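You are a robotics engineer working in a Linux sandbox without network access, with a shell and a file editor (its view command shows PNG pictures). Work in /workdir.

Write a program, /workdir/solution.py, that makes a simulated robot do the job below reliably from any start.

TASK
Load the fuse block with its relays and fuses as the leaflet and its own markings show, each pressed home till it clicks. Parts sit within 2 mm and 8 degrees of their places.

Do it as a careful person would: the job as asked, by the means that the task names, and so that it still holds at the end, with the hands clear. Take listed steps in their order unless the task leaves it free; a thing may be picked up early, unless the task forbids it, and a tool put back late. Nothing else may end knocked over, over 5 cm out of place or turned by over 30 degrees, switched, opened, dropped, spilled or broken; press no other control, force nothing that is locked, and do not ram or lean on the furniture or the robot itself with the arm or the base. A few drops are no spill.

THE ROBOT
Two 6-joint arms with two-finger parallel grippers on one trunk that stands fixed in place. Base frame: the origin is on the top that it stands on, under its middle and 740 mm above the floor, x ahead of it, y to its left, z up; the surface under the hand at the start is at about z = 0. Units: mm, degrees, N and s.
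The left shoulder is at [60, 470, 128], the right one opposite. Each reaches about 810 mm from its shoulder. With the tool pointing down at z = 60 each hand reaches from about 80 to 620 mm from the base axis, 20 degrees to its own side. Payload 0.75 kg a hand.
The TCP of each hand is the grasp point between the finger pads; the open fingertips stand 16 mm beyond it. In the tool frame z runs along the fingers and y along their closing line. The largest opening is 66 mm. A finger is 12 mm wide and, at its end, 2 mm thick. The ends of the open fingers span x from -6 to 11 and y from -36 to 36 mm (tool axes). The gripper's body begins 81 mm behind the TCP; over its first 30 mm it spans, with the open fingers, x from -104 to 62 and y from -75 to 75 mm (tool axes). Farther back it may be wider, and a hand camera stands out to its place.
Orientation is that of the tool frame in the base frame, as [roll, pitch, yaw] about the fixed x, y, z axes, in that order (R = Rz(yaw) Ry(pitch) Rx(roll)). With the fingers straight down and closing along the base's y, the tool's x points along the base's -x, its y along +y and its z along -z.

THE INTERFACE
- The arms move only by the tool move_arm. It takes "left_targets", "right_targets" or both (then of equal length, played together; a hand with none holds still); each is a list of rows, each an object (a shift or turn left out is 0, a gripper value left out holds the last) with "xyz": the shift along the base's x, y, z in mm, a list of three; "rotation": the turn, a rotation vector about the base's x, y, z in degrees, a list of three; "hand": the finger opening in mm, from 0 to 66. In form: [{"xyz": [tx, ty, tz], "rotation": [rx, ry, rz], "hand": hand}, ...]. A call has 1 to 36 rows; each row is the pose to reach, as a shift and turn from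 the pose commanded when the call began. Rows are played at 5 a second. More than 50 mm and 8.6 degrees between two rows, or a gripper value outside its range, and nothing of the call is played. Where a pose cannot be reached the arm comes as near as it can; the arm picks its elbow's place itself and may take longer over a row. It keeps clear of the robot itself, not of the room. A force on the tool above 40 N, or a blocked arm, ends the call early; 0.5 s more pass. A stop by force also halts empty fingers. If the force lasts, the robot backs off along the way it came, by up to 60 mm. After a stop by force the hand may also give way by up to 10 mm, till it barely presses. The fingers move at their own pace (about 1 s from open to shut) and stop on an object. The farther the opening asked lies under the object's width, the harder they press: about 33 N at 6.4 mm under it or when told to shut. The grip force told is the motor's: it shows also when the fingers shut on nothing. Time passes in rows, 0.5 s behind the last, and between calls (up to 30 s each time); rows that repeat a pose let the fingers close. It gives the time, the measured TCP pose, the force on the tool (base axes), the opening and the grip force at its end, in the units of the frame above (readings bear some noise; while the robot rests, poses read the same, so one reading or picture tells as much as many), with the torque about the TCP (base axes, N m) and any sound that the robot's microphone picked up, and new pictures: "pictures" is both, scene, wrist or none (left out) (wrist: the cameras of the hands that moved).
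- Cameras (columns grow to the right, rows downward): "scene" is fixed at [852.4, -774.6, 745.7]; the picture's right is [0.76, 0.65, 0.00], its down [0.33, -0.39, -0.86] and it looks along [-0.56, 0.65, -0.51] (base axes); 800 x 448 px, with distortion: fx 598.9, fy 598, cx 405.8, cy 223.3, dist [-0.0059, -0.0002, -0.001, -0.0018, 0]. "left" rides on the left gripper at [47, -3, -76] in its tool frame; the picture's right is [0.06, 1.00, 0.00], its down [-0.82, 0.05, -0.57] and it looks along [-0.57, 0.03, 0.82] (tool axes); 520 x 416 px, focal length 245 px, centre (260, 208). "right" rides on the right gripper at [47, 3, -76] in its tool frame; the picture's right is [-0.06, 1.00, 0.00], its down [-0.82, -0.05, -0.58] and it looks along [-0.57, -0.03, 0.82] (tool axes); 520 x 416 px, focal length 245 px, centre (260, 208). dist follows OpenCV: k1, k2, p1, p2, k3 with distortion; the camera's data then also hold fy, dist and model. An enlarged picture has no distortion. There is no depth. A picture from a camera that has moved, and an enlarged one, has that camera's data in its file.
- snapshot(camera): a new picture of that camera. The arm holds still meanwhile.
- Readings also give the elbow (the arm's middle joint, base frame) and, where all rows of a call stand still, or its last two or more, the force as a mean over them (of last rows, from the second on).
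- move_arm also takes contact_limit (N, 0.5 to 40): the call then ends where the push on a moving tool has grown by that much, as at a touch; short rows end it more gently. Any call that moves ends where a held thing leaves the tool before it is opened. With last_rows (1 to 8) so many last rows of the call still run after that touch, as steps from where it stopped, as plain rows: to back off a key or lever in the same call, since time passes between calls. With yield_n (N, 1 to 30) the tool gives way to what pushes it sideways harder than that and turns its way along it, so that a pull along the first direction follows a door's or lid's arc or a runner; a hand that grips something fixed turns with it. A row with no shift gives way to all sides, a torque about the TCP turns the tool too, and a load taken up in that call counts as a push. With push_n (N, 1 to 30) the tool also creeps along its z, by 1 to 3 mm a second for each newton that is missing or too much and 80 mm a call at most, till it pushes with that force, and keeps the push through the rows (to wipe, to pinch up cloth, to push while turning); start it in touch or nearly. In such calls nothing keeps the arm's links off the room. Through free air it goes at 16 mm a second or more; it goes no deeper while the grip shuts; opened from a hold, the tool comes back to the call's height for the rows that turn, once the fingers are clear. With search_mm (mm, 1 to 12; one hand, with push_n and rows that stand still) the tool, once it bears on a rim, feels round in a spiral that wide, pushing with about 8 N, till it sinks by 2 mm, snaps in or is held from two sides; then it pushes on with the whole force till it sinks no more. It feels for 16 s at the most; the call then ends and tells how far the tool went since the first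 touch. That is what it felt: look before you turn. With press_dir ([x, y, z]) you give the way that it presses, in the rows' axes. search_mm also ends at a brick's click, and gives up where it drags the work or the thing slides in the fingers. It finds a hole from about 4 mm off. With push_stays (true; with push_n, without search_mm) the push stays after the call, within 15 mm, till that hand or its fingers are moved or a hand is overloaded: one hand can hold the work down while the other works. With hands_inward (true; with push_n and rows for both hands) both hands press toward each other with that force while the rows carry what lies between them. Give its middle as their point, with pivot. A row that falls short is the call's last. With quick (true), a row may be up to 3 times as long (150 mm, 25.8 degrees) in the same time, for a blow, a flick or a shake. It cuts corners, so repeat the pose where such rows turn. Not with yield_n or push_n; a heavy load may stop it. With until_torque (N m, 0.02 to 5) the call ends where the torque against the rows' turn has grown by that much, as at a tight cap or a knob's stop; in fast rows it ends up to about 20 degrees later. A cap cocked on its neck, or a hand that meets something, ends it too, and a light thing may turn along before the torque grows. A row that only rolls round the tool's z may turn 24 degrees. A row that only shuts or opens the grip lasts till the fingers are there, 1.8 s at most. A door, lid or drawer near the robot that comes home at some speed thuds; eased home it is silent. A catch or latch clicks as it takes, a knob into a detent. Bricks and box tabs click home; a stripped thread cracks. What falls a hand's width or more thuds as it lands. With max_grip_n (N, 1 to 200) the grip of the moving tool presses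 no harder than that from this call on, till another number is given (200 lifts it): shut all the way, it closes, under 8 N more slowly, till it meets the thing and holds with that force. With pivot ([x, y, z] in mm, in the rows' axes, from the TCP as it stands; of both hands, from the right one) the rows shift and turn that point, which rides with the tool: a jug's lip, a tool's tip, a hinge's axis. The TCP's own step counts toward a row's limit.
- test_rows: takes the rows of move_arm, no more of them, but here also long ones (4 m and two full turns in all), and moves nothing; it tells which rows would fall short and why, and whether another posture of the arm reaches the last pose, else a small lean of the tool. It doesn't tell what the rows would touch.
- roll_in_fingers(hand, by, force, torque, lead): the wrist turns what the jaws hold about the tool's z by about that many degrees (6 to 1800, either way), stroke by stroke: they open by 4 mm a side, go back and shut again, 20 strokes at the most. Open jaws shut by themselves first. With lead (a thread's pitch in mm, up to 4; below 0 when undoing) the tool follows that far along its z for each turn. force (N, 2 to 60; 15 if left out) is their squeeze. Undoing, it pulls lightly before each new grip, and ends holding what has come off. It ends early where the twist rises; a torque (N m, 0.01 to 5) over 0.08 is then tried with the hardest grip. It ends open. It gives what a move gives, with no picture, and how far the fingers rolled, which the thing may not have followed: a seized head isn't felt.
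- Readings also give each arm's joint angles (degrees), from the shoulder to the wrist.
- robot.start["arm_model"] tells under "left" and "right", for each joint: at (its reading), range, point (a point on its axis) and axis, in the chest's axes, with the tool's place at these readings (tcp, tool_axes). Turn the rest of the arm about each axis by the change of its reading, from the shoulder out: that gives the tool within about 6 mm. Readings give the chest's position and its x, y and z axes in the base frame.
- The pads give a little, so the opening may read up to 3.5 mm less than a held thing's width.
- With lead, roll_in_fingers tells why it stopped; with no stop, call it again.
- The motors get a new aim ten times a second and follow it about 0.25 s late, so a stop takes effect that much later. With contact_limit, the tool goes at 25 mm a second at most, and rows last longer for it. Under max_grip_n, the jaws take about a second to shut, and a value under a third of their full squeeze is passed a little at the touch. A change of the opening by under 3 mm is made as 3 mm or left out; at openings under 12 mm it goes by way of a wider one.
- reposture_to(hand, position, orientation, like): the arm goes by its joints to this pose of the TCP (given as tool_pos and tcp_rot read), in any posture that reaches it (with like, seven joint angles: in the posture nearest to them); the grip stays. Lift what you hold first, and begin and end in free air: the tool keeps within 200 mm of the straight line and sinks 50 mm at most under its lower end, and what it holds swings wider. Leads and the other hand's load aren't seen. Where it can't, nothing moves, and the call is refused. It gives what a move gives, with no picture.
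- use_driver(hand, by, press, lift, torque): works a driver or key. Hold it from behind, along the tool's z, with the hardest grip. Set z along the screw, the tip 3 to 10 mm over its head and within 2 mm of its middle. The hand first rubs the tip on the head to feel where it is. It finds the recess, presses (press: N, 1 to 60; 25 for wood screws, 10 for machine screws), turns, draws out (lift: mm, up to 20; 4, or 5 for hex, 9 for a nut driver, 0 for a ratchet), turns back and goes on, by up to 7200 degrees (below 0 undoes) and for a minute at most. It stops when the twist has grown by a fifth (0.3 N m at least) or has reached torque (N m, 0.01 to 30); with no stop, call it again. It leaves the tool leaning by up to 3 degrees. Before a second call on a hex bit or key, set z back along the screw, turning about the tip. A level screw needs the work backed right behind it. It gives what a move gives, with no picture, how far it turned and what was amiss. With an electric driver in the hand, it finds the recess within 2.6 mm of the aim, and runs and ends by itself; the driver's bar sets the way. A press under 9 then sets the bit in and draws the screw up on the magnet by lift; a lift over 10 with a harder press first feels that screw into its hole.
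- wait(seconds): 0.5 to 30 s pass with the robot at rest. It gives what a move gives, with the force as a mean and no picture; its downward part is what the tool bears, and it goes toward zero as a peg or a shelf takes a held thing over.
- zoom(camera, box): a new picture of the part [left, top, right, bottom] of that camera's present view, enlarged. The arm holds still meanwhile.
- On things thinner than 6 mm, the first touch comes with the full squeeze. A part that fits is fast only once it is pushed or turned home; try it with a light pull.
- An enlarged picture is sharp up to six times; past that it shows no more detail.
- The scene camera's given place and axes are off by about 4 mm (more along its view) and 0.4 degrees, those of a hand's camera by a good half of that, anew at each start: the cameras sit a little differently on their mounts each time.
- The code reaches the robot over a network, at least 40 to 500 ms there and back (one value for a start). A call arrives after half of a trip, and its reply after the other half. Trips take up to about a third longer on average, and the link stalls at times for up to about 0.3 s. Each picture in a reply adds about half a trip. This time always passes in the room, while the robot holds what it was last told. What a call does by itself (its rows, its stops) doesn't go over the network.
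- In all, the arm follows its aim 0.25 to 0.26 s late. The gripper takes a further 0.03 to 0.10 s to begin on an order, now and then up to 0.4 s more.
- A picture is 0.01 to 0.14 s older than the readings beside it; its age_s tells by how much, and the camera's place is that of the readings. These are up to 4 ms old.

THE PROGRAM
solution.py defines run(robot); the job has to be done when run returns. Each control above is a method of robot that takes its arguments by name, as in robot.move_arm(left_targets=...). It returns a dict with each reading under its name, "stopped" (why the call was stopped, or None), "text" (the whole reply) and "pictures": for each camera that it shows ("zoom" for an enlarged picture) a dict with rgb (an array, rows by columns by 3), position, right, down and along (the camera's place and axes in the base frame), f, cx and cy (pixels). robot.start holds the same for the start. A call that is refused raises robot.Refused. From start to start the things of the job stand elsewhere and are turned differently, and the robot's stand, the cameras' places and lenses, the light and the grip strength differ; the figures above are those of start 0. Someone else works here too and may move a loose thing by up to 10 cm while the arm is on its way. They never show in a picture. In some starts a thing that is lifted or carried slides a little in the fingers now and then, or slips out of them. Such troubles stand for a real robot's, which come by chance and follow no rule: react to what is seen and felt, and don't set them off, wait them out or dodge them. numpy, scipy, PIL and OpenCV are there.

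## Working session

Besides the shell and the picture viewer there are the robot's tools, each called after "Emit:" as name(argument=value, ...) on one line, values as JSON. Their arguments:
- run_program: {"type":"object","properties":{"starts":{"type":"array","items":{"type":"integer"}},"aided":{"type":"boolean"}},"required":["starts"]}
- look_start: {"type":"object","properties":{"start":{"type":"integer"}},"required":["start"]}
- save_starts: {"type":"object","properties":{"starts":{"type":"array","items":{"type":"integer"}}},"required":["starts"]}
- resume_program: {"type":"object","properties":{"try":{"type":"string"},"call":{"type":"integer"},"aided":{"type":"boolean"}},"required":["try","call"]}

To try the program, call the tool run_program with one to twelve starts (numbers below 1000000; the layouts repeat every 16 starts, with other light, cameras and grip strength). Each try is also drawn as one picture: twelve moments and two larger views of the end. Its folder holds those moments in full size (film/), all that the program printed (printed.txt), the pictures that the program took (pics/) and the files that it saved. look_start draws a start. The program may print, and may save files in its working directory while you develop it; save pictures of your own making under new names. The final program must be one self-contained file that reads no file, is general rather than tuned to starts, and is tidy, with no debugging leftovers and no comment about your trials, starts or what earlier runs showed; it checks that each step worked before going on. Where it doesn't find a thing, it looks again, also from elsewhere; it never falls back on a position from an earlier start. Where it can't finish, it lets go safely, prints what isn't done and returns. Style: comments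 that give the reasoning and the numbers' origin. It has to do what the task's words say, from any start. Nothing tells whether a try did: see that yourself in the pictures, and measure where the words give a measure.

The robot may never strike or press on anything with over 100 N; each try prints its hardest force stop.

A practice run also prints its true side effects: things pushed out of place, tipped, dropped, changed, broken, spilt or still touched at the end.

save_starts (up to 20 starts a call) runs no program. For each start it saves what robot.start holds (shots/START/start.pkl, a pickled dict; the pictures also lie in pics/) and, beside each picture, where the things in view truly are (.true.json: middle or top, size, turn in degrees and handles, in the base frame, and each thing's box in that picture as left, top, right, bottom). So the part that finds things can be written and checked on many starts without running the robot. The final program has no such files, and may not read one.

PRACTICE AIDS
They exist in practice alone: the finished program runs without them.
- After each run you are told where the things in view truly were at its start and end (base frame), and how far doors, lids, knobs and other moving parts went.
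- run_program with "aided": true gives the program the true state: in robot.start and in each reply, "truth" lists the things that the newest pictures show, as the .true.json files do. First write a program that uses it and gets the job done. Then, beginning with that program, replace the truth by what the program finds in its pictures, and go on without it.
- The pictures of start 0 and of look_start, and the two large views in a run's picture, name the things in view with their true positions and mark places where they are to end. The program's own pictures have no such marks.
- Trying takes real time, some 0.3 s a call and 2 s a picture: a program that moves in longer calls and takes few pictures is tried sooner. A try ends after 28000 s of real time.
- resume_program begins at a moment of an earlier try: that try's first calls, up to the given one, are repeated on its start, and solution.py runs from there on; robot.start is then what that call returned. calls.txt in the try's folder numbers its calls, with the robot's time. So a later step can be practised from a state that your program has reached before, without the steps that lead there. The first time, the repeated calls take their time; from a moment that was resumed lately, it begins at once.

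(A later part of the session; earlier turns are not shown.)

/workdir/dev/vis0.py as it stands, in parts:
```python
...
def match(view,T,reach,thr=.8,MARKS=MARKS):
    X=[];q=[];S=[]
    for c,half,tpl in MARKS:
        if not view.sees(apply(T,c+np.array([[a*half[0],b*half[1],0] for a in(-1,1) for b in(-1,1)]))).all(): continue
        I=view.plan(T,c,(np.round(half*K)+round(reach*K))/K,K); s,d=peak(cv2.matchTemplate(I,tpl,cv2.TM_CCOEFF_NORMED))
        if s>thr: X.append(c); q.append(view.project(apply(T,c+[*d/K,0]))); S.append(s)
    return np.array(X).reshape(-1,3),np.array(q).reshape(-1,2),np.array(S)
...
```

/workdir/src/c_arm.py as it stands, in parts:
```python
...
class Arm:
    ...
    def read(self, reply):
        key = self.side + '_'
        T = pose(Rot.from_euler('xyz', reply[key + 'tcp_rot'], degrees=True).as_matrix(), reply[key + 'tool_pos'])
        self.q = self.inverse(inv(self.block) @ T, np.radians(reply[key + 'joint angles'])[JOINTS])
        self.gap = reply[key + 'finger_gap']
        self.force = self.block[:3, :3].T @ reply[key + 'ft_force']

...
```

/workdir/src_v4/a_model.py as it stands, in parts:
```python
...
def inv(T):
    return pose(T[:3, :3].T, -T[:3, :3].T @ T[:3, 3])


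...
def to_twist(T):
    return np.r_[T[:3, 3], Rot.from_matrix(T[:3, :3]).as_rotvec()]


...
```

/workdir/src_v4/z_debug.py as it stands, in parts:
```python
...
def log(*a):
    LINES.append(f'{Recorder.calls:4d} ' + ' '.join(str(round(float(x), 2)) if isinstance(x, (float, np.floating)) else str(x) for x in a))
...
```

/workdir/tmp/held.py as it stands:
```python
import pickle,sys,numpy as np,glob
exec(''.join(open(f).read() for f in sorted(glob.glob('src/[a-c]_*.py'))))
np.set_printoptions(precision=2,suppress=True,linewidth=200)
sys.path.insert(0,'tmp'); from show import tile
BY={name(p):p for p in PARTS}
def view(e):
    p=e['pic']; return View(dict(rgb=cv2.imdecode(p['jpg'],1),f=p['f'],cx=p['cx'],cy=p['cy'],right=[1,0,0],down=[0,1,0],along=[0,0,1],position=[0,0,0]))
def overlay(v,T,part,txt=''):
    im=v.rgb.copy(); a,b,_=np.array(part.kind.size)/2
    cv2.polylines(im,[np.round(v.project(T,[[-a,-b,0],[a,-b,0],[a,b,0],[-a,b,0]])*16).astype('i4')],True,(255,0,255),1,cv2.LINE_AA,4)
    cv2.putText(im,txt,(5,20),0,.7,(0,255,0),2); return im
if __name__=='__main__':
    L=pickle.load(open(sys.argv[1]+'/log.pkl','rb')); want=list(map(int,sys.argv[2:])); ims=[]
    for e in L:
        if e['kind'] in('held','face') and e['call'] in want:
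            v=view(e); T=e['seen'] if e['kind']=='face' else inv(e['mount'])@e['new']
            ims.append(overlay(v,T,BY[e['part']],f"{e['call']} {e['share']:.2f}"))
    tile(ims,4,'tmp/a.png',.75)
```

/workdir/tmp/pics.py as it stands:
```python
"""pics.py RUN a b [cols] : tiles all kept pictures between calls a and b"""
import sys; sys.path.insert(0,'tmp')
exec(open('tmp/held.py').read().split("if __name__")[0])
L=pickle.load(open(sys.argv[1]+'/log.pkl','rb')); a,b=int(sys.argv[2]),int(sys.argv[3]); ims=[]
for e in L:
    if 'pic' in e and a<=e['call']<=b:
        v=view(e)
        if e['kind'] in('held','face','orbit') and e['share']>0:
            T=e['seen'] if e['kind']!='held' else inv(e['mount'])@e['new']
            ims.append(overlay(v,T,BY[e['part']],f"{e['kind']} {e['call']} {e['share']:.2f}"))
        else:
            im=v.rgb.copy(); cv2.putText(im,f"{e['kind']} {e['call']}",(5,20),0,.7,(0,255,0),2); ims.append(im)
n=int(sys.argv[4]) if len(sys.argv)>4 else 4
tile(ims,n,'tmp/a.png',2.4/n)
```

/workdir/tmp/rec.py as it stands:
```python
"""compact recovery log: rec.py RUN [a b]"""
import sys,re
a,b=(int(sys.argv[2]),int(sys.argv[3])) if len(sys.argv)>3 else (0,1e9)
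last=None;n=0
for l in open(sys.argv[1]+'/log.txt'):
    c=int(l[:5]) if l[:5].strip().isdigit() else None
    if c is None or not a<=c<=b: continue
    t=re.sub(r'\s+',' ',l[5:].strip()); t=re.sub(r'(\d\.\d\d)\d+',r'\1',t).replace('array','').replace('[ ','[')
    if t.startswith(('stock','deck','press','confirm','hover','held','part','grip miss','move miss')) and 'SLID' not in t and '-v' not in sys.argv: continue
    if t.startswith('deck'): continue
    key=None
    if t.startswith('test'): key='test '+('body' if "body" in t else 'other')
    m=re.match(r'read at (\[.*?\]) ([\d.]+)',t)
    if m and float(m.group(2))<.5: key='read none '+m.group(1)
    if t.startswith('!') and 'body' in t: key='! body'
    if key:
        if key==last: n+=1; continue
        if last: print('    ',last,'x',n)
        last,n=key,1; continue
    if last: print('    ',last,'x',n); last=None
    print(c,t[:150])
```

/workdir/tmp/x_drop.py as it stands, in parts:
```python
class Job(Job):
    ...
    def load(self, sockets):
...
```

```bash
cd /workdir && python tmp/rec.py runs/025_start0 | cut -c1-170 | head -150
```

```text
42 == green micro relay FOG right lean 0.0 goal [-48. -1. 73.3 0. 0. 0. ]
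58 DROPPED green micro relay FOG [-142.63 -32.16] [-152.57 -16.34 15.91] {'yaw': 78.0, 'tilt': 90, 'foot_top_z': [8.0, 24.0]}
58 TROUBLE it slipped out of the fingers
60 SEARCH green micro relay FOG [-140.42 -33.17 128.62]
71 spots [(0.26, ([-151.85, -17.46, 10. ])), (0.25, ([-147.56, -20.32, 10. ])), (0.22, ([-146.14, -14.6 , 10. ]))]
76 read at [-151.85 -17.46 10. ] 0.98 [-150.82 -30.03 14.38] [88.89 -7.88 -8.24]
     test other x 1
78 == green micro relay FOG right lean 38.0 goal [-276.67 -79.97 40.2 0. 0. 3.14]
100 pocket 0.95 [1.98 -1.24]
107 ! ['the right tool went since the first touch: [-2.7, 1.9, -2.5]'] [-7.59 -0.36 9.8 ] 21.7
108 stood [0.79 3.67 -17.57]
112 == green micro relay FOG right lean 0.0 goal [-48. -1. 73.3 0. 0. 0. ]
139 ! ['the right tool went since the first touch: [-1.0, -1.3, -4.0]'] [-6.52 0.76 8.9 ] 14.3
142 no click, tips [0.76 0.16 -6.61]
146 ! ['heard: snap'] [2.45 -2.25 21. ] 14.3
151 result green micro relay FOG clicked True proud 0.08
156 == yellow maxi fuse 20 left lean 0.0 goal [98. -49. 69.3 0. 0. 0. ]
174 DROPPED yellow maxi fuse 20 [196.97 -2.45] [161.54 41.98 6.67] {'yaw': 0.0, 'tilt': 100, 'foot_top_z': [0.0, 15.0]}
174 TROUBLE it slipped out of the fingers
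176 SEARCH yellow maxi fuse 20 [97.37 -50.89 101.39]
197 spots [(0.34, ([164.51, 39.11, 10. ])), (0.32, ([171.65, 37.68, 10. ])), (0.13, ([154.51, 37.68, 10. ]))]
     read none [97.37 -50.89 58. ] x 6
211 colours [0. 0. 0. 0. 0. 0.]
     read none [164.51 39.11 10. ] x 2
221 read at [164.51 39.11 10. ] 0.93 [179.52 37.6 6.51] [-77.94 75.21 -62.85]
     test other x 1
223 == yellow maxi fuse 20 left lean 4.35 goal [169.5 -165. 4.5 -1.21 -1.21 1.21]
233 ! stopped in row 5 (left hand): the held thing left the tool [reset] ['heard: thud'] [-0.68 -0.71 -2.2 ] 0.0
234 TROUBLE it slipped out of the fingers
236 SEARCH yellow maxi fuse 20 [166.52 41.87 126.99]
247 spots [(0.37, ([165.09, 84.73, 10. ])), (0.33, ([173.66, 86.16, 10. ])), (0.29, ([165.09, 81.87, 10. ]))]
251 read at [165.09 84.73 10. ] 0.83 [150.18 80.46 5.93] [-64.52 -76.16 75.16]
251 TROUBLE no arm can take it where it lies
253 SEARCH yellow maxi fuse 20 [118.98 6.92 103.62]
276 spots [(0.49, ([163.27, 86.92, 10. ])), (0.40, ([164.7 , 82.64, 10. ])), (0.38, ([157.55, 85.49, 10. ])), (0.38, ([140.41, 79.78, 30. ]))]
     read none [118.98 6.92 46. ] x 5
291 colours [0. 0. 0. 0. 0.]
297 read at [163.27 86.92 10. ] 0.84 [150.25 80.27 6.49] [-64.47 -76.39 75.11]
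297 TROUBLE no arm can take it where it lies
299 SEARCH yellow maxi fuse 20 [119.23 9.07 101.65]
322 spots [(0.55, ([163.52, 86.21, 10. ])), (0.48, ([163.52, 83.36, 10. ])), (0.36, ([139.23, 80.5 , 30. ])), (0.36, ([156.37, 86.21, 10. ]))]
     read none [119.23 9.07 46. ] x 5
337 colours [0. 0. 0. 0. 0.]
343 read at [163.52 86.21 10. ] 0.82 [150.17 80.9 5.88] [-64.26 -76.06 75.23]
343 TROUBLE no arm can take it where it lies
345 SEARCH yellow maxi fuse 20 [122.25 8.91 101.36]
368 spots [(0.59, ([165.11, 86.05, 10. ])), (0.44, ([165.11, 81.76, 10. ])), (0.34, ([137.96, 80.33, 30. ]))]
     read none [122.25 8.91 46. ] x 5
383 colours [0. 0. 0. 0. 0.]
389 read at [165.11 86.05 10. ] 0.82 [150.12 80.57 6.4 ] [-64.39 -75.9 75.13]
     read none [165.11 86.05 10. ] x 2
393 colours [0.73 0.75 0.26]
398 read at [137.96 80.33 30. ] 0.78 [148.94 79.96 7.19] [-64.77 -76.7 75.26]
     read none [137.96 80.33 30. ] x 2
402 colours [0.18 0. 0. ]
404 == green cartridge fuse 40 left lean 10.0 goal [-80. -49. 61.3 0. 0. 0. ]
420 DROPPED green cartridge fuse 40 [-44.14 -43.41] [-104.31 -60.76 45.67] {'yaw': -43.0, 'tilt': 106, 'foot_top_z': [34.0, 57.0]}
420 TROUBLE it slipped out of the fingers
422 SEARCH green cartridge fuse 40 [-41.51 -41.9 119.67]
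440 spots [(0.45, ([-98.66, -64.76, 50. ])), (0.44, ([-141.51, -69.05, 10. ])), (0.25, ([-97.23, -79.05, 10. ])), (0.24, ([-95.8 , -63.33, 50. ])), (0.18,
     read none [-41.51 -41.9 54. ] x 1
444 read at [-41.51 -41.9 54. ] 0.64 [-45.84 -62.92 44.67] [0.53 95.23 1.56]
446 read at [-41.51 -41.9 54. ] 0.52 [-52.65 -55.45 40.91] [1.35 -3.34 14.46]
453 read at [-41.51 -41.9 54. ] 0.51 [-63.84 -61.82 78.24] [1.55 19.92 166.61]
455 read at [-41.51 -41.9 54. ] 0.66 [-2.11 -62.4 47.85] [4.46 4.05 7.54]
     read none [-41.51 -41.9 54. ] x 1
457 colours [0. 0. 0. 0. 0. 0.]
462 read at [-98.66 -64.76 50. ] 0.94 [-89.37 -71.42 40.81] [-33.7 111.64 -70.82]
468 == red cartridge fuse 50 left lean 0.0 goal [-32. -49. 61.3 0. 0. 0. ]
486 DROPPED red cartridge fuse 50 [176.51 -18.47] [168.89 -113.89 5.67] {'yaw': -93.0, 'tilt': 90, 'foot_top_z': [0.0, 12.0]}
486 TROUBLE it slipped out of the fingers
488 SEARCH red cartridge fuse 50 [176.62 -19.38 126.52]
499 spots [(0.31, ([172.34, -116.52, 10. ])), (0.27, ([175.19, -109.38, 10. ])), (0.18, ([172.34, -110.81, 10. ]))]
     read none [172.34 -116.52 10. ] x 3
510 read at [172.34 -116.52 10. ] 0.94 [170.35 -102.73 6.68] [1.05 125.93 126.42]
512 == green cartridge fuse 40 left lean 52.91 goal [-50.45 -174.55 6. -0.73 1.76 -1.76]
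532 == green cartridge fuse 40 left lean 46.0 goal [277.33 -4.67 37.1 0. 0. 0. ]
549 ! ['left hand out of reach, approached as far as the arm can: row 2 (row 2: joint 5 at its end (1 is at the shoulder); short by 11.0 mm and 0.0 degree
552 pocket 0.93 [-0.92 -0.54]
559 ! ['the left tool went since the first touch: [-1.4, 0.4, -0.4]'] [-1.5 4.77 6.2 ] 12.7
560 stood [0.43 2.35 -8.05]
564 == green cartridge fuse 40 left lean 10.0 goal [-80. -49. 61.3 0. 0. 0. ]
593 ! stopped in row 1 (left hand): it sank and bears again, or is held from two sides [reset] ['the left tool went since the first touch: [-0.1, 0.1, -5.
598 result green cartridge fuse 40 clicked True proud -0.22
600 == red cartridge fuse 50 left lean 44.0 goal [277.33 -4.67 37.1 0. 0. 3.14]
621 TROUBLE the fingers could not be brought round it
623 SEARCH red cartridge fuse 50 [164.05 -98.16 19.91]
637 spots [(0.44, ([176.91, -118.16, 10. ])), (0.31, ([171.19, -116.73, 10. ])), (0.23, ([171.19, -116.73, 10. ]))]
     read none [176.91 -118.16 10. ] x 3
647 read at [176.91 -118.16 10. ] 0.95 [169.54 -103. 6.56] [1.2 126. 126.31]
649 == red cartridge fuse 50 left lean 44.0 goal [277.33 -4.67 37.1 0. 0. 3.14]
667 TROUBLE the fingers could not be brought round it
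669 SEARCH red cartridge fuse 50 [163.21 -99.16 18.53]
683 spots [(0.43, ([177.5 , -117.73, 10. ])), (0.32, ([170.35, -116.3 , 10. ])), (0.21, ([170.35, -116.3 , 10. ]))]
     read none [177.5 -117.73 10. ] x 3
693 read at [177.5 -117.73 10. ] 0.94 [169.49 -103.07 6.2 ] [1.37 126. 126.46]
695 == red cartridge fuse 50 left lean 44.0 goal [277.33 -4.67 37.1 0. 0. 3.14]
713 TROUBLE the fingers could not be brought round it
715 SEARCH red cartridge fuse 50 [163.86 -99.2 18.99]
729 spots [(0.45, ([176.72, -116.34, 10. ])), (0.34, ([171. , -117.77, 10. ])), (0.18, ([171. , -117.77, 10. ]))]
     read none [176.72 -116.34 10. ] x 3
739 read at [176.72 -116.34 10. ] 0.94 [169.57 -102.92 6.56] [1.2 125.98 126.42]
741 == red cartridge fuse 50 left lean 44.0 goal [277.33 -4.67 37.1 0. 0. 3.14]
759 TROUBLE the fingers could not be brought round it
761 SEARCH red cartridge fuse 50 [164.61 -98.3 19.29]
775 spots [(0.42, ([177.47, -116.88, 10. ])), (0.31, ([170.32, -116.88, 10. ])), (0.23, ([171.75, -115.45, 10. ]))]
     read none [177.47 -116.88 10. ] x 3
785 read at [177.47 -116.88 10. ] 0.95 [169.61 -103.02 6.53] [1.33 125.99 126.31]
785 TROUBLE no arm can take it where it lies
787 SEARCH yellow maxi fuse 20 [222.39 -38.17 103.9 ]
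798 spots [(0.50, ([163.82, 81.83, 10. ])), (0.44, ([172.39, 78.97, 10. ])), (0.15, ([175.25, 81.83, 10. ]))]
802 read at [163.82 81.83 10. ] 0.81 [149.71 79.78 6.52] [-64.84 -75.94 75.19]
     read none [163.82 81.83 10. ] x 2
806 colours [0.83 0.85 0.27]
806 TROUBLE no arm can take it where it lies
808 SEARCH yellow maxi fuse 20 [255.08 82.2 102.94]
819 spots [(0.61, ([166.51, 86.48, 10. ])), (0.60, ([165.08, 85.05, 10. ])), (0.44, ([175.08, 83.62, 10. ])), (0.38, ([173.66, 86.48, 10. ]))]
824 read at [166.51 86.48 10. ] 0.81 [149.91 80.76 4.9 ] [-64.75 -75.97 75.39]
     read none [166.51 86.48 10. ] x 2
828 colours [0.65 0.72 0.3 ]
828 TROUBLE no arm can take it where it lies
830 SEARCH yellow maxi fuse 20 [257.32 87.11 104.02]
841 spots [(0.70, ([164.47, 85.68, 10. ])), (0.53, ([164.47, 87.11, 10. ])), (0.39, ([175.9 , 81.39, 10. ])), (0.39, ([174.47, 84.25, 10. ]))]
846 read at [164.47 85.68 10. ] 0.82 [149.44 80.28 5.87] [-64.64 -75.78 75.34]
     read none [164.47 85.68 10. ] x 2
850 colours [0.75 0.83 0.32]
850 TROUBLE no arm can take it where it lies
852 SEARCH yellow maxi fuse 20 [254.81 86.98 105.07]
863 spots [(0.63, ([164.81, 84.13, 10. ])), (0.58, ([163.38, 86.98, 10. ])), (0.38, ([173.38, 91.27, 10. ])), (0.38, ([173.38, 84.13, 10. ]))]
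868 read at [164.81 84.13 10. ] 0.8 [149.51 79.89 6.42] [-65.04 -75.81 75.45]
     read none [164.81 84.13 10. ] x 2
872 colours [0.76 0.87 0.31]
872 TROUBLE no arm can take it where it lies
874 SEARCH yellow maxi fuse 20 [255.54 83.52 102.92]
885 spots [(0.68, ([165.54, 82.09, 10. ])), (0.57, ([164.11, 86.38, 10. ])), (0.41, ([175.54, 83.52, 10. ])), (0.36, ([174.11, 82.09, 10. ]))]
890 read at [165.54 82.09 10. ] 0.81 [149.71 80.87 4.77] [-64.2 -76.02 75.08]
     read none [165.54 82.09 10. ] x 2
894 colours [0.74 0.82 0.31]
896 == red cartridge fuse 50 left lean 44.0 goal [277.33 -4.67 37.1 0. 0. 3.14]
916 TROUBLE the fingers could not be brought round it
918 SEARCH red cartridge fuse 50 [164.36 -98.57 19.48]
932 spots [(0.44, ([177.21, -117.14, 10. ])), (0.33, ([170.07, -117.14, 10. ])), (0.20, ([170.07, -117.14, 10. ]))]
     read none [177.21 -117.14 10. ] x 3
942 read at [177.21 -117.14 10. ] 0.95 [169.4 -102.72 6.71] [1.34 126.12 126.34]
944 == red cartridge fuse 50 left lean 44.0 goal [277.33 -4.67 37.1 0. 0. 3.14]
962 TROUBLE the fingers could not be brought round it
964 SEARCH red cartridge fuse 50 [164.05 -99. 19.6 ]
978 spots [(0.40, ([176.91, -116.14, 10. ])), (0.31, ([171.2 , -116.14, 10. ])), (0.26, ([171.2 , -114.71, 10. ]))]
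     read none [176.91 -116.14 10. ] x 3
988 read at [176.91 -116.14 10. ] 0.94 [169.88 -103.01 6.48] [1.26 125.98 126.4 ]
```

```bash
cd /workdir && python tmp/rec.py runs/025_start0 600 621 -v | cut -c1-170; python tmp/rec.py runs/025_start0 223 234 -v | cut -c1-170
```

```text
600 == red cartridge fuse 50 left lean 44.0 goal [277.33 -4.67 37.1 0. 0. 3.14]
606 part 0.92 [167.33 -100.74 4.12] [1.66 126.15 126.58]
606 grip miss [3.7 -1.67 38.1 ]
608 part 0.92 [167.44 -100.66 4. ] [0.89 126.07 126.88]
608 grip miss [-0.29 -0.58 24.89]
609 move miss [-2.87 0.64 6.44] [-0.24 1.03 -0.07 0.28 0.03 0.8 ] [1 1 1 0 0 1]
610 part 0.9 [167.18 -100.55 3.94] [2.06 125.91 126.43]
610 grip miss [-2.64 0.53 6.5 ]
611 move miss [-3.02 0.19 6.17] [-0.34 0.71 0.18 0.29 -0.45 0.23] [0 1 1 0 0 1]
612 part 0.89 [167.15 -100.55 3.94] [1.28 125.89 126.79]
612 grip miss [-2.97 0.19 6.17]
613 move miss [-2.98 0.26 5.68] [-0.23 0.8 0.02 0.41 -0.05 0.62] [0 1 0 1 0 1]
614 part 0.9 [167.27 -100.53 3.96] [2.06 125.35 127.31]
614 grip miss [-3.11 0.25 5.67]
615 move miss [-3.2 0.07 5.55] [-0.26 0.67 0.15 0.4 -0.22 0.28] [0 1 1 1 0 1]
616 part 0.9 [167.26 -100.2 4.08] [1.89 125.83 127. ]
616 grip miss [-3.18 -0.26 5.42]
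617 move miss [-3.17 -0.24 5.42] [-0.18 0.72 0.02 0.66 0. 0.29] [0 1 1 1 0 1]
618 part 0.9 [167.29 -100.52 3.93] [1.35 125.89 126.76]
618 grip miss [-3.2 0.07 5.58]
619 move miss [-3.21 0.03 5.5 ] [-0.16 0.75 0.12 0.27 -0. 0.76] [0 1 0 1 1 1]
620 part 0.89 [167.23 -100.56 3.97] [1.69 125.8 126.89]
620 grip miss [-3.16 0.08 5.46]
621 move miss [-3.25 -0.01 5.26] [-0.11 0.75 0.13 0.2 0.1 0.76] [0 1 1 1 0 1]
621 TROUBLE the fingers could not be brought round it
     test other x 1
223 == yellow maxi fuse 20 left lean 4.35 goal [169.5 -165. 4.5 -1.21 -1.21 1.21]
224 move miss [-3.64 -0.5 3.55] [0.01 -0.02 0.74 -0.14 -0.16 0.03] [1 1 0 1 0 1]
226 part 0.88 [179.14 38.55 5.11] [-77.43 75.09 -62.86]
226 grip miss [-0.32 -0.19 34.11]
228 part 0.91 [179.13 38.73 5.32] [-77.59 75.15 -62.89]
228 grip miss [-0.46 -0.48 23.68]
230 part 0.92 [179.55 38.58 5.56] [-77.62 75.39 -62.86]
230 grip miss [-1.24 1.6 1.42]
233 ! stopped in row 5 (left hand): the held thing left the tool [reset] ['heard: thud'] [-0.68 -0.71 -2.2 ] 0.0
234 TROUBLE it slipped out of the fingers
```

```bash
cd /workdir && cat > tmp/sum.py <<'E'
"""very compact: sum.py RUN"""
import sys,re
last=None;n=0
for l in open(sys.argv[1]+'/log.txt'):
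    t=re.sub(r'\s+',' ',l.strip()); t=re.sub(r'(\d\.\d)\d+',r'\1',t).replace('[ ','[')
    m=re.match(r'\d+ read at (\[.*?\]) ([\d.]+)',re.sub(r'\s+',' ',l.strip()))
    if re.match(r'\d+ (==|DROPPED|TROUBLE|result|OUTCOME)',t) or (m and float(m.group(2))>.82): print(t[:140])
E
python tmp/sum.py runs/025_start2 | head -75
```

```text
46 == red maxi fuse 50 right lean 0.0 goal [50. -1. 69.3 0. 0. 0. ]
64 DROPPED red maxi fuse 50 [78.8 4.7] [13.9 -21.4 41.8] {'yaw': 97.0, 'tilt': 102, 'foot_top_z': [34.0, 50.0]}
64 TROUBLE it slipped out of the fingers
121 == blue maxi fuse 60 right lean 0.0 goal [50. -49. 69.3 0. 0. 0. ]
140 DROPPED blue maxi fuse 60 [163.7 16.6] [221.5 27.9 32.8] {'yaw': -178.0, 'tilt': 90, 'foot_top_z': [18.0, 47.0]}
140 TROUBLE it slipped out of the fingers
171 read at [49.4 -49.0 58. ] 0.9 [58.5 -43.9 61.8] [1.5 -0.0 -0.8 ]
173 == blue maxi fuse 60 right lean 0.0 goal [50. -49. 69.3 0. 0. 0. ]
176 TROUBLE it is not where it was seen
207 read at [58.5 -44.0 58. ] 0.9 [59.9 -43.1 61.9] [1.4 -0.1 -0.7]
209 == blue maxi fuse 60 right lean 8.0 goal [50. -49. 69.3 0. 0. 0. ]
212 TROUBLE it is not where it was seen
243 read at [58.1 -43.7 58. ] 0.9 [60.1 -42.8 62.3] [1.4 -0.0 -0.7]
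245 == blue maxi fuse 60 right lean 8.0 goal [50. -49. 69.3 0. 0. 0. ]
248 TROUBLE it is not where it was seen
269 read at [63.1 -42.4 58. ] 0.9 [60.9 -42.9 62.6] [1.5 -0.1 -0.8]
271 == blue maxi fuse 60 right lean 16.0 goal [50. -49. 69.3 0. 0. 0. ]
274 TROUBLE it is not where it was seen
305 read at [58.3 -43.1 58. ] 0.9 [60.0 -43.0 62.2] [1.4 -0.0 -0.7]
307 == orange maxi fuse 40 right lean 0.0 goal [98. -1. 69.3 0. 0. 0. ]
325 DROPPED orange maxi fuse 40 [215.9 74.4] [240.0 150.7 4.8] {'yaw': 8.0, 'tilt': 90, 'foot_top_z': [0.0, 9.0]}
325 TROUBLE it slipped out of the fingers
478 == red maxi fuse 50 right lean 20.0 goal None
513 == red maxi fuse 50 right lean 20.0 goal None
544 read at [349.2 187.1 10. ] 0.9 [354.9 197.6 1.6] [31.0 105.7 108.5]
546 == red maxi fuse 50 right lean 42.0 goal [223.6 42. 36.1 0. 0. 3.1]
580 == red maxi fuse 50 right lean 0.0 goal [50. -1. 69.3 0. 0. 0. ]
586 TROUBLE it is not where it was seen
609 read at [227.4 45.2 30. ] 0.9 [216.2 34.3 22.8] [-15.4 -117.6 118.4]
611 == red maxi fuse 50 right lean 48.0 goal [223.6 42. 36.1 0. 0. 0. ]
614 TROUBLE it is not where it was seen
637 read at [229.0 44.2 30. ] 0.9 [216.0 34.2 22.8] [-15.6 -117.6 118.5]
637 TROUBLE no arm can take it where it lies
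715 read at [261.4 130. 10. ] 0.8 [255.8 148.6 4.6] [65.0 74.8 75.0]
715 TROUBLE no arm can take it where it lies
727 read at [266.2 152.7 10. ] 0.8 [256.6 148.6 4.3] [65.0 74.8 74.8]
727 TROUBLE no arm can take it where it lies
739 read at [266.6 153.1 10. ] 0.8 [255.9 148.8 4.1] [65.3 74.6 75.0]
739 TROUBLE no arm can take it where it lies
751 read at [265.7 149.8 10. ] 0.8 [256.0 148.6 4.2] [65.7 74.5 74.9]
753 == green cartridge fuse 40 right lean 0.0 goal [-80. -49. 61.3 0. 0. 0. ]
760 TROUBLE something is in the way of the fingers
768 == green cartridge fuse 40 right lean 8.0 goal [-80. -49. 61.3 0. 0. 0. ]
775 TROUBLE something is in the way of the fingers
783 == green cartridge fuse 40 right lean 8.0 goal [-80. -49. 61.3 0. 0. 0. ]
790 TROUBLE something is in the way of the fingers
798 == green cartridge fuse 40 right lean 16.0 goal [-80. -49. 61.3 0. 0. 0. ]
805 TROUBLE something is in the way of the fingers
813 == green cartridge fuse 40 right lean 16.0 goal [-80. -49. 61.3 0. 0. 0. ]
820 TROUBLE something is in the way of the fingers
828 == green cartridge fuse 40 right lean 24.0 goal [-80. -49. 61.3 0. 0. 0. ]
835 TROUBLE something is in the way of the fingers
862 read at [234.1 -1.5 30. ] 0.9 [215.8 -17.5 35.2] [50.2 -0.3 0.1]
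864 == green cartridge fuse 40 right lean 50.2 goal [-80. -49. 61.3 0. 0. 0. ]
875 TROUBLE something is in the way of the fingers
899 read at [224.2 -1.8 30. ] 0.9 [220.5 -17.5 34.8] [18.6 36.2 17.8 ]
901 == green cartridge fuse 40 right lean 29.0 goal [-80. -49. 61.3 0. 0. 0. ]
910 TROUBLE something is in the way of the fingers
934 read at [230.7 -1.0 30. ] 0.9 [220.2 -17.9 34.9] [53.5 1.1 0.1]
936 == green cartridge fuse 40 right lean 53.8 goal [-80. -49. 61.3 0. 0. 0. ]
941 TROUBLE it is not where it was seen
965 read at [230.9 -1.1 30. ] 0.9 [220.1 -17.5 34.6] [17.0 39.7 20.0]
967 == green cartridge fuse 40 right lean 30.8 goal [-80. -49. 61.3 0. 0. 0. ]
972 TROUBLE it is not where it was seen
996 read at [231.3 -0.9 30. ] 0.9 [220.2 -17.5 35.0] [53.7 1.1 0.2]
998 == blue maxi fuse 60 right lean 16.0 goal [50. -49. 69.3 0. 0. 0. ]
1001 TROUBLE it is not where it was seen
1022 read at [63.0 -44.6 58. ] 0.9 [60.7 -43.4 62.3] [1.4 -0.1 -0.8]
1027 == blue maxi fuse 60 left lean 10.0 goal [50. -49. 69.3 0. 0. 0. ]
1032 TROUBLE it is not where it was seen
1058 read at [58.3 -43.8 58. ] 0.9 [60.0 -43.1 62.2] [1.5 -0.2 -0.9]
1063 == blue maxi fuse 60 left lean 18.0 goal [50. -49. 69.3 0. 0. 0. ]
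1068 TROUBLE it is not where it was seen
1094 read at [56.6 -42.7 58. ] 0.9 [59.7 -42.7 62.2] [1.5 -0.1 -0.7]
1096 == blue maxi fuse 60 right lean 24.0 goal [50. -49. 69.3 0. 0. 0. ]
```

```bash
cd /workdir && ls -d runs/* | wc -l; for d in runs/*; do if [ -f $d/log.txt ] && ! grep -q DROPPED $d/log.txt; then n=$(grep -c "==" $d/log.txt); x=$(grep -E "left the tool|thud|slipped|no longer shows" $d/log.txt | cut -c1-90 | head -3 | tr '\n' '|'); [ -n "$x" ] && echo "$d $n $x"; fi; done; cat tmp/slid.py | head -20
```

```text
59
runs/013_start0 17   32   ! stopped in row 8 (right hand): the held thing left the tool [reset] [] [-1.22  0.|  32 TROUBLE it slipped out of the fingers|
runs/013_start5 17  107 TROUBLE its top no longer shows between the fingers|
runs/016_start21 17   45 TROUBLE its top no longer shows between the fingers|
runs/016_start22 17   45 TROUBLE its top no longer shows between the fingers| 519   ! stopped in row 4 (right hand): the held thing left the tool [reset] [] [ 0.62  0.| 521 TROUBLE it slipped out of the fingers|
runs/016_start23 17  165 TROUBLE its top no longer shows between the fingers|
runs/024_start37 19   95 TROUBLE its top no longer shows between the fingers|
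runs/024_start40 21   55 TROUBLE its top no longer shows between the fingers|
import sys; sys.path.insert(0,'tmp')
exec(open('tmp/held.py').read().split("if __name__")[0])
for r in sys.argv[1:]:
    out=[];last=None
    for e in pickle.load(open(r+'/log.pkl','rb')):
        if e['kind']=='held':
            d=to_twist(inv(e['hold'])@e['new'])
            if abs(d[2])>3.5 or abs(d[0])>2.5 or abs(d[4])>.1: out.append(f"{e['call']}{'*' if last=='face' else ''} {e['part'].split()[-1]} {d[0]:.0f},{d[2]:.0f},{np.degrees(d[4]):.0f}°")
        if e['kind'] in('held','face'): last=e['kind']
    print(r,' | '.join(out))
```

```bash
cd /workdir && cat > tmp/slid2.py <<'E'
import sys,glob,pickle
exec(open('src/a_model.py').read())
for r in sorted(glob.glob('runs/*')):
    try: L=pickle.load(open(r+'/log.pkl','rb'))
    except Exception: continue
    try: txt=open(r+'/log.txt').read()
    except: continue
    out=[];last=None;n=0
    for e in L:
        if e['kind']=='held' and 'new' in e:
            d=to_twist(inv(e['hold'])@e['new'])
            if e['share']<.75: out.append(f"{e['call']} {e['part'].split()[-1]} ?")
            elif abs(d[2])>4 or abs(d[0])>3 or abs(d[4])>.12: out.append(f"{e['call']}{'*' if last=='face' else ''} {e['part'].split()[-1]} {d[0]:.0f},{d[2]:.0f},{np.degrees(d[4]):.0f}°")
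        if e['kind'] in('held','face'): last=e['kind']
    if txt.count('==')>10 and 'DROPPED' not in txt: print(r[5:],txt.count('=='),' | '.join(out)[:200])
E
python tmp/slid2.py; grep -B12 -A3 "left the tool" runs/013_start0/log.txt | cut -c1-160;  grep -B8 -A3 "left the tool" runs/016_start22/log.txt | cut -c1-160
```

```text
010_start4 17 
013_start10 17 
013_start5 17 107 START ? | 125* WIPE -2,5,1°
013_start8 17 
015_start0 16 
015_start5 15 
016_start17 17 
016_start19 17 
016_start21 17 45 PUMP ?
016_start22 17 45 PUMP ?
016_start23 17 165 START ?
016_start26 17 
016_start27 17 
016_start28 17 
016_start29 17 
016_start30 17 48 START 1,1,8°
017_start0 17 88* MAIN 3,-12,10°
018_start21 18 127* MAIN 0,-8,-1° | 349* WIPE 1,-4,-0°
021_start21 18 
021_start22 20 65 PUMP ? | 174* START 6,2,38° | 295* WIPE 14,-0,74°
021_start23 17 
024_start32 17 
024_start33 17 
024_start36 17 
024_start37 19 95 PUMP ?
024_start38 19 
024_start39 17 
024_start40 21 55 START ? | 848* 50 3,2,7°
024_start42 17 
024_start45 17 
024_start46 17 
  19 stock green micro relay FOG 0.95 [-276.67  -79.97   40.2 ]
  19 stock white micro relay HORN 0.94 [-223.    -29.97   40.2 ]
  19 stock grey cube relay PUMP 0.71 [-276.67   69.17   40.2 ]
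  19 == brown cube relay START right 0
  22   part 0.97 [-223.96   69.23   40.54] [-0.48 -0.26 -0.42]
  22   grip miss [-3.1   0.76 38.92]
  24   part 0.97 [-223.87   69.2    40.29] [-0.58 -0.61 -0.36]
  24   grip miss [ 0.69 -0.41 24.22]
  26   part 0.96 [-224.3    69.31   40.63] [-0.47 -0.48 -0.35]
  26   grip miss [-0.49  1.99 -0.47]
  28   part 0.97 [-224.47   69.3    40.32] [-0.47 -0.34 -0.33]
  28   grip miss [-0.7  -0.48  0.55]
  32   ! stopped in row 8 (right hand): the held thing left the tool [reset] [] [-1.22  0.87 -0.6 ] 0.0
  32   move miss [-166.52    8.15   -1.11] [0. 0. 0. 0. 0. 0.] [-0.15  1.3  -0.5   0.15  0.3  -0.12]
  32 TROUBLE it slipped out of the fingers
  35 == blue cube relay MAIN right 0
 508   test every row is in reach
 508 == pink cartridge fuse 30 right 0
 512   part 0.91 [276.2  -45.31  37.27] [-0.13  0.17 -0.11]
 512   grip miss [-0.38  0.66 36.83]
 514   part 0.91 [276.   -45.26  37.32] [-0.21  0.34 -0.09]
 514   grip miss [-0.    1.58 24.03]
 516   part 0.91 [276.13 -45.25  37.25] [-0.32  0.35 -0.12]
 516   grip miss [-0.57  0.27  0.29]
 519   ! stopped in row 4 (right hand): the held thing left the tool [reset] [] [ 0.62  0.96 -2.5 ] 0.0
 521 TROUBLE it slipped out of the fingers
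```

```bash
cd /workdir && python tmp/rec.py runs/024_start37 76 96 -v | cut -c1-170; cat tmp/calls.py | head -20; python tmp/calls.py runs/024_start37 82 95 | cut -c1-220; python tmp/pics.py runs/024_start37 82 97 4
```

```text
78 == grey cube relay PUMP right lean 36.0 goal [-31. 50. 73.3 0. 0. 0. ]
81 move miss [-1.04 -1.48 -8.45] [-0.26 -0.66 -0.11 0.39 0.34 -0.3 ] [1 1 0 1 0 0]
83 move miss [0.9 0.37 -6.88] [0.04 -0.67 0.24 0.16 -0.23 -0.23] [0 0 1 1 0 0]
84 part 0.92 [-277.92 70.57 36.77] [0.28 0.04 0.08]
84 grip miss [2.16 1.97 31.56]
86 part 0.92 [-277.58 70.69 36.61] [0.34 -0.06 -0. ]
86 grip miss [-0.89 -1.59 22.11]
88 part 0.93 [-277. 70.97 36.35] [0.32 -0.05 -0.06]
88 grip miss [-0.34 0.65 -0.44]
91 move miss [1.42 0.62 -6.31] [0.12 -0.46 -0.06 -0.01 -0.28 0.26] [0 1 0 0 1 1]
95 held 0 [87.47 -0.97 31.88] [79.48 -86. -58.98] SLID
95 TROUBLE its top no longer shows between the fingers
import pickle,sys,numpy as np
np.set_printoptions(precision=1,suppress=True,linewidth=200)
L=pickle.load(open(sys.argv[1]+'/log.pkl','rb')); a,b=int(sys.argv[2]),int(sys.argv[3])
for e in L:
    if 'r' in e and 'call' in e and a<=e['call']<=b and e['kind'] not in('snapshot','zoom'):
        k=e['args']; side='left' if 'left_targets' in k else 'right'; rows=k.get(side+'_targets',[]); r=e['r']
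        print(e['call'],e['kind'],side,'n',len(rows),'last',np.array(rows[-1]['xyz']) if rows else '', 'hand',rows[0].get('hand') if rows else '',{x:y for x,y in k.items() if 'targets' not in x},'t',r['t'],'pos',np.array(r[side+'_tool_pos']),'F',np.array(r[side+'_ft_force']),'gap',r[side+'_finger_gap'],(r['stopped'] or '')[:60], [l for l in r['text'].split('\n') if l.startswith('heard')])
82 reposture_to right n 0 last  hand  {'hand': 'right', 'position': [425.4999991708522, 111.09999881751204, 91.39999967681669], 'like': [53.918265863112524, 55.90344728084776, 0.0, 32.3915764526414, 15.636191356464339, 6
83 move_arm right n 3 last [ 4.  -0.4  9.8] hand None {} t 133.6 pos [426.5 108.8  63.3] F [5.  6.8 0. ] gap 48.0  []
85 move_arm right n 4 last [ -6.2   5.2 -11.9] hand None {'contact_limit': 20} t 135.8 pos [423.  111.9  53.7] F [6.1 7.3 0. ] gap 48.0  []
87 move_arm right n 6 last [  2.6  -5.8 -59. ] hand None {'contact_limit': 20} t 139.6 pos [424.9 110.4  30.8] F [ 0.  -3.  11.9] gap 47.5  []
89 move_arm right n 3 last [0. 0. 0.] hand 0.0 {} t 141.7 pos [424.5 110.6  30.7] F [-2.  -2.2  9.3] gap 26.9  []
90 move_arm right n 5 last [ 4.4  3.1 61.3] hand None {} t 143.4 pos [425.1 109.6  46.8] F [-1.9 -1.6 -2.7] gap 26.9  []
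91 move_arm right n 5 last [-3.2 -6.7 36. ] hand None {} t 145.2 pos [424.7 105.1 115.5] F [-5.7 -6.6 -1.7] gap 26.9  []
92 move_arm right n 3 last [-2.7 -6.1 46.4] hand None {} t 146.5 pos [423.8 101.6 131.5] F [-1.1 -1.  -3.7] gap 26.9  []
93 move_arm right n 12 last [ -47.8 -236.8  -38.1] hand None {} t 149.7 pos [ 377.5 -135.4  119.1] F [ 2.2  3.6 -0.6] gap 26.9  []
```

View /workdir/tmp/a.png

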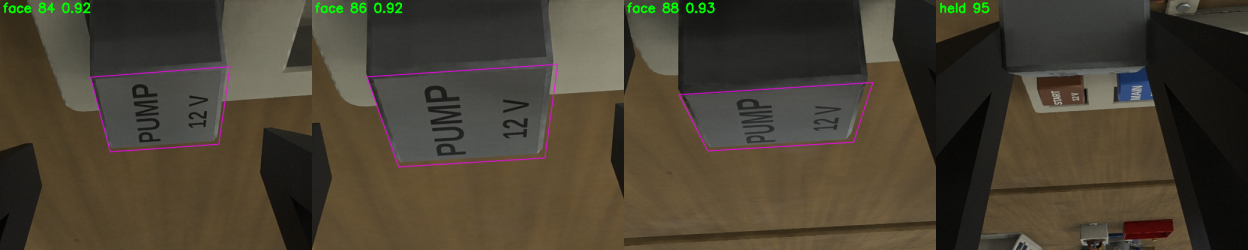

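```bash
cd /workdir && python tmp/sum.py runs/025_start5 | head -60
```

```text
45 == blue cube relay MAIN right lean 18.0 goal [31. 50. 73.3 0. 0. 0. ]
63 DROPPED blue cube relay MAIN [-214.4 18.1] [-267.6 26.5 53.7 ] {'yaw': -114.0, 'tilt': 90, 'foot_top_z': [40.0, 68.0]}
63 TROUBLE it slipped out of the fingers
168 read at [-260. 32.8 30. ] 0.8 [-282.6 12.0 54.7] [42.4 -82.6 40.6]
170 == blue cube relay MAIN left lean 0.0 goal [-393. 0. 14. 0. -1.5 0. ]
188 == blue cube relay MAIN left lean 44.0 goal [-222.3 27.1 40.2 0. 0. 3.1]
224 == blue cube relay MAIN right lean 18.0 goal [31. 50. 73.3 0. 0. 0. ]
243 TROUBLE something is in the way of the fingers
270 read at [-224.2 26.8 30. ] 0.8 [-225.4 20.3 39.0] [-0.6 0.2 -179.2]
272 == blue cube relay MAIN right lean 18.0 goal [31. 50. 73.3 0. 0. 0. ]
320 result blue cube relay MAIN clicked True proud 0.0
322 == blue maxi fuse 60 right lean 0.0 goal [50. -49. 69.3 0. 0. 0. ]
339 DROPPED blue maxi fuse 60 [185.3 25.0] [171.4 36.5 6.3] {'yaw': -10.0, 'tilt': 98, 'foot_top_z': [0.0, 14.0]}
339 TROUBLE it slipped out of the fingers
356 read at [176.6 27.2 10. ] 0.9 [182.9 32.6 5.4 ] [77.0 72.2 63.4]
357 == blue maxi fuse 60 right lean 19.9 goal None
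394 read at [354.2 185.4 10. ] 0.9 [343.6 177.1 4.7] [70.1 -67.2 -69.6]
395 == blue maxi fuse 60 right lean 20.0 goal None
581 == blue maxi fuse 60 right lean 20.0 goal None
587 TROUBLE the fingers did not close on it
779 TROUBLE it was not found
786 == pink cartridge fuse 30 right lean 0.0 goal [-104. -49. 61.3 0. 0. 0. ]
804 DROPPED pink cartridge fuse 30 [151.7 -44.5] [191.0 40.8 5.3] {'yaw': 75.0, 'tilt': 90, 'foot_top_z': [0.0, 12.0]}
804 TROUBLE it slipped out of the fingers
823 read at [185.7 32.7 10. ] 0.9 [186.7 19.8 7.2] [-8.5 -123.4 122.4]
825 == green cartridge fuse 40 right lean 0.0 goal [-80. -49. 61.3 0. 0. 0. ]
841 DROPPED green cartridge fuse 40 [135.8 -17.5] [152.7 33.3 13.3] {'yaw': -115.0, 'tilt': 90, 'foot_top_z': [8.0, 20.0]}
841 TROUBLE it slipped out of the fingers
856 read at [143.1 25.7 10. ] 0.9 [147.8 42.1 14.4] [-88.0 14.4 -13.8]
856 TROUBLE no arm can take it where it lies
875 read at [184.1 34.7 10. ] 0.9 [187.1 19.7 7.1] [-8.4 -123.4 122.4]
875 TROUBLE no arm can take it where it lies
894 read at [185.3 33.6 10. ] 0.9 [186.9 19.6 7.1] [-8.2 -123.5 122.4]
894 TROUBLE no arm can take it where it lies
913 read at [186.2 34.3 10. ] 0.9 [186.8 19.7 7.1 ] [-8.2 -123.5 122.4]
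913 TROUBLE no arm can take it where it lies
932 read at [185.4 33.1 10. ] 0.9 [186.9 19.3 7.3 ] [-8.6 -123.5 122.3]
932 TROUBLE no arm can take it where it lies
947 read at [142.0 29.4 10. ] 0.9 [147.5 42.0 14.4] [-88.0 14.3 -13.8]
947 TROUBLE no arm can take it where it lies
962 read at [143.1 27.2 10. ] 0.9 [147.9 42.3 14.2] [-87.9 14.4 -13.8]
962 TROUBLE no arm can take it where it lies
977 read at [140.2 28.3 10. ] 0.9 [148.1 42.2 15.2] [-87.9 14.5 -13.8]
977 TROUBLE no arm can take it where it lies
992 read at [140.8 30.4 10. ] 0.9 [147.8 42.0 15.0] [-87.9 14.2 -13.8]
1139 TROUBLE it was not found
1141 TROUBLE no arm can take it where it lies
1178 read at [185.2 33.7 10. ] 0.9 [186.8 19.6 7.1] [-8.5 -123.5 122.4]
1178 TROUBLE no arm can take it where it lies
1197 read at [183.9 32.6 10. ] 0.9 [187.0 19.5 6.9] [-8.3 -123.5 122.4]
1197 TROUBLE no arm can take it where it lies
1216 read at [184.9 32.0 10. ] 0.9 [187.3 19.1 7.4] [-8.7 -123.3 122.4]
1216 TROUBLE no arm can take it where it lies
1235 read at [183.0 31.6 10. ] 0.9 [186.9 19.1 7.5] [-8.4 -123.5 122.4]
1235 TROUBLE no arm can take it where it lies
1254 read at [181.5 30.4 10. ] 0.9 [187.0 19.3 7.2] [-8.5 -123.5 122.4 ]
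1254 TROUBLE no arm can take it where it lies
1269 read at [142.5 29.8 10. ] 0.9 [147.6 41.9 14.2] [-87.9 14.3 -13.8]
1269 TROUBLE no arm can take it where it lies
1284 read at [140.6 26.9 10. ] 0.9 [147.7 42.0 14.1] [-88.0 14.2 -13.9]
```

View /workdir/runs/025_start5/film.png

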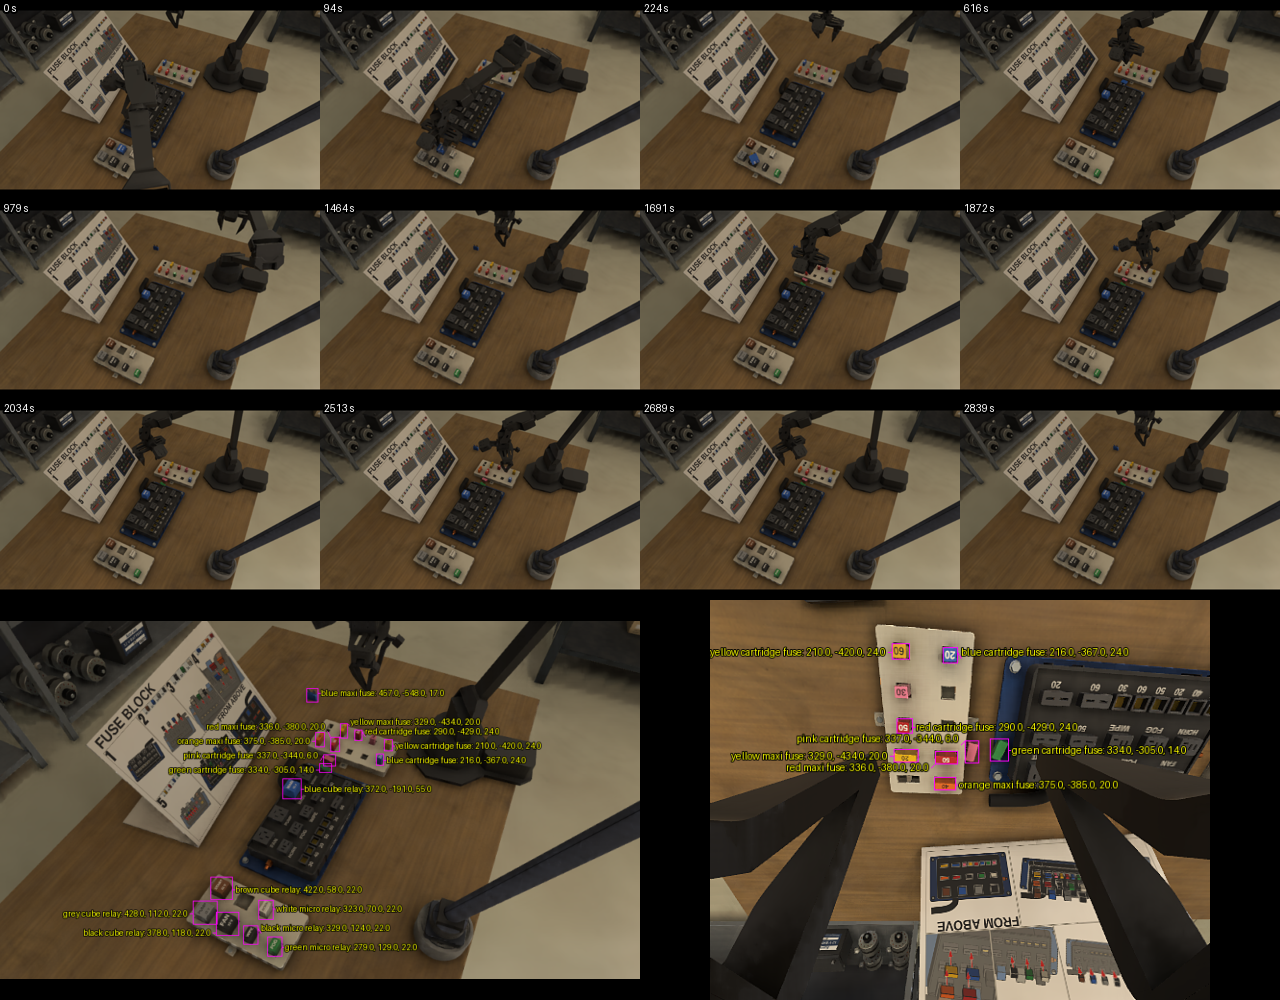

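```bash
cd /workdir && cat tmp/pics.py | head -30; python tmp/pics.py runs/025_start2 165 176 4
```

```text
"""pics.py RUN a b [cols] : tiles all kept pictures between calls a and b"""
import sys; sys.path.insert(0,'tmp')
exec(open('tmp/held.py').read().split("if __name__")[0])
L=pickle.load(open(sys.argv[1]+'/log.pkl','rb')); a,b=int(sys.argv[2]),int(sys.argv[3]); ims=[]
for e in L:
    if 'pic' in e and a<=e['call']<=b:
        v=view(e)
        if e['kind'] in('held','face','orbit') and e['share']>0:
            T=e['seen'] if e['kind']!='held' else inv(e['mount'])@e['new']
            ims.append(overlay(v,T,BY[e['part']],f"{e['kind']} {e['call']} {e['share']:.2f}"))
        else:
            im=v.rgb.copy(); cv2.putText(im,f"{e['kind']} {e['call']}",(5,20),0,.7,(0,255,0),2); ims.append(im)
n=int(sys.argv[4]) if len(sys.argv)>4 else 4
tile(ims,n,'tmp/a.png',2.4/n)
```

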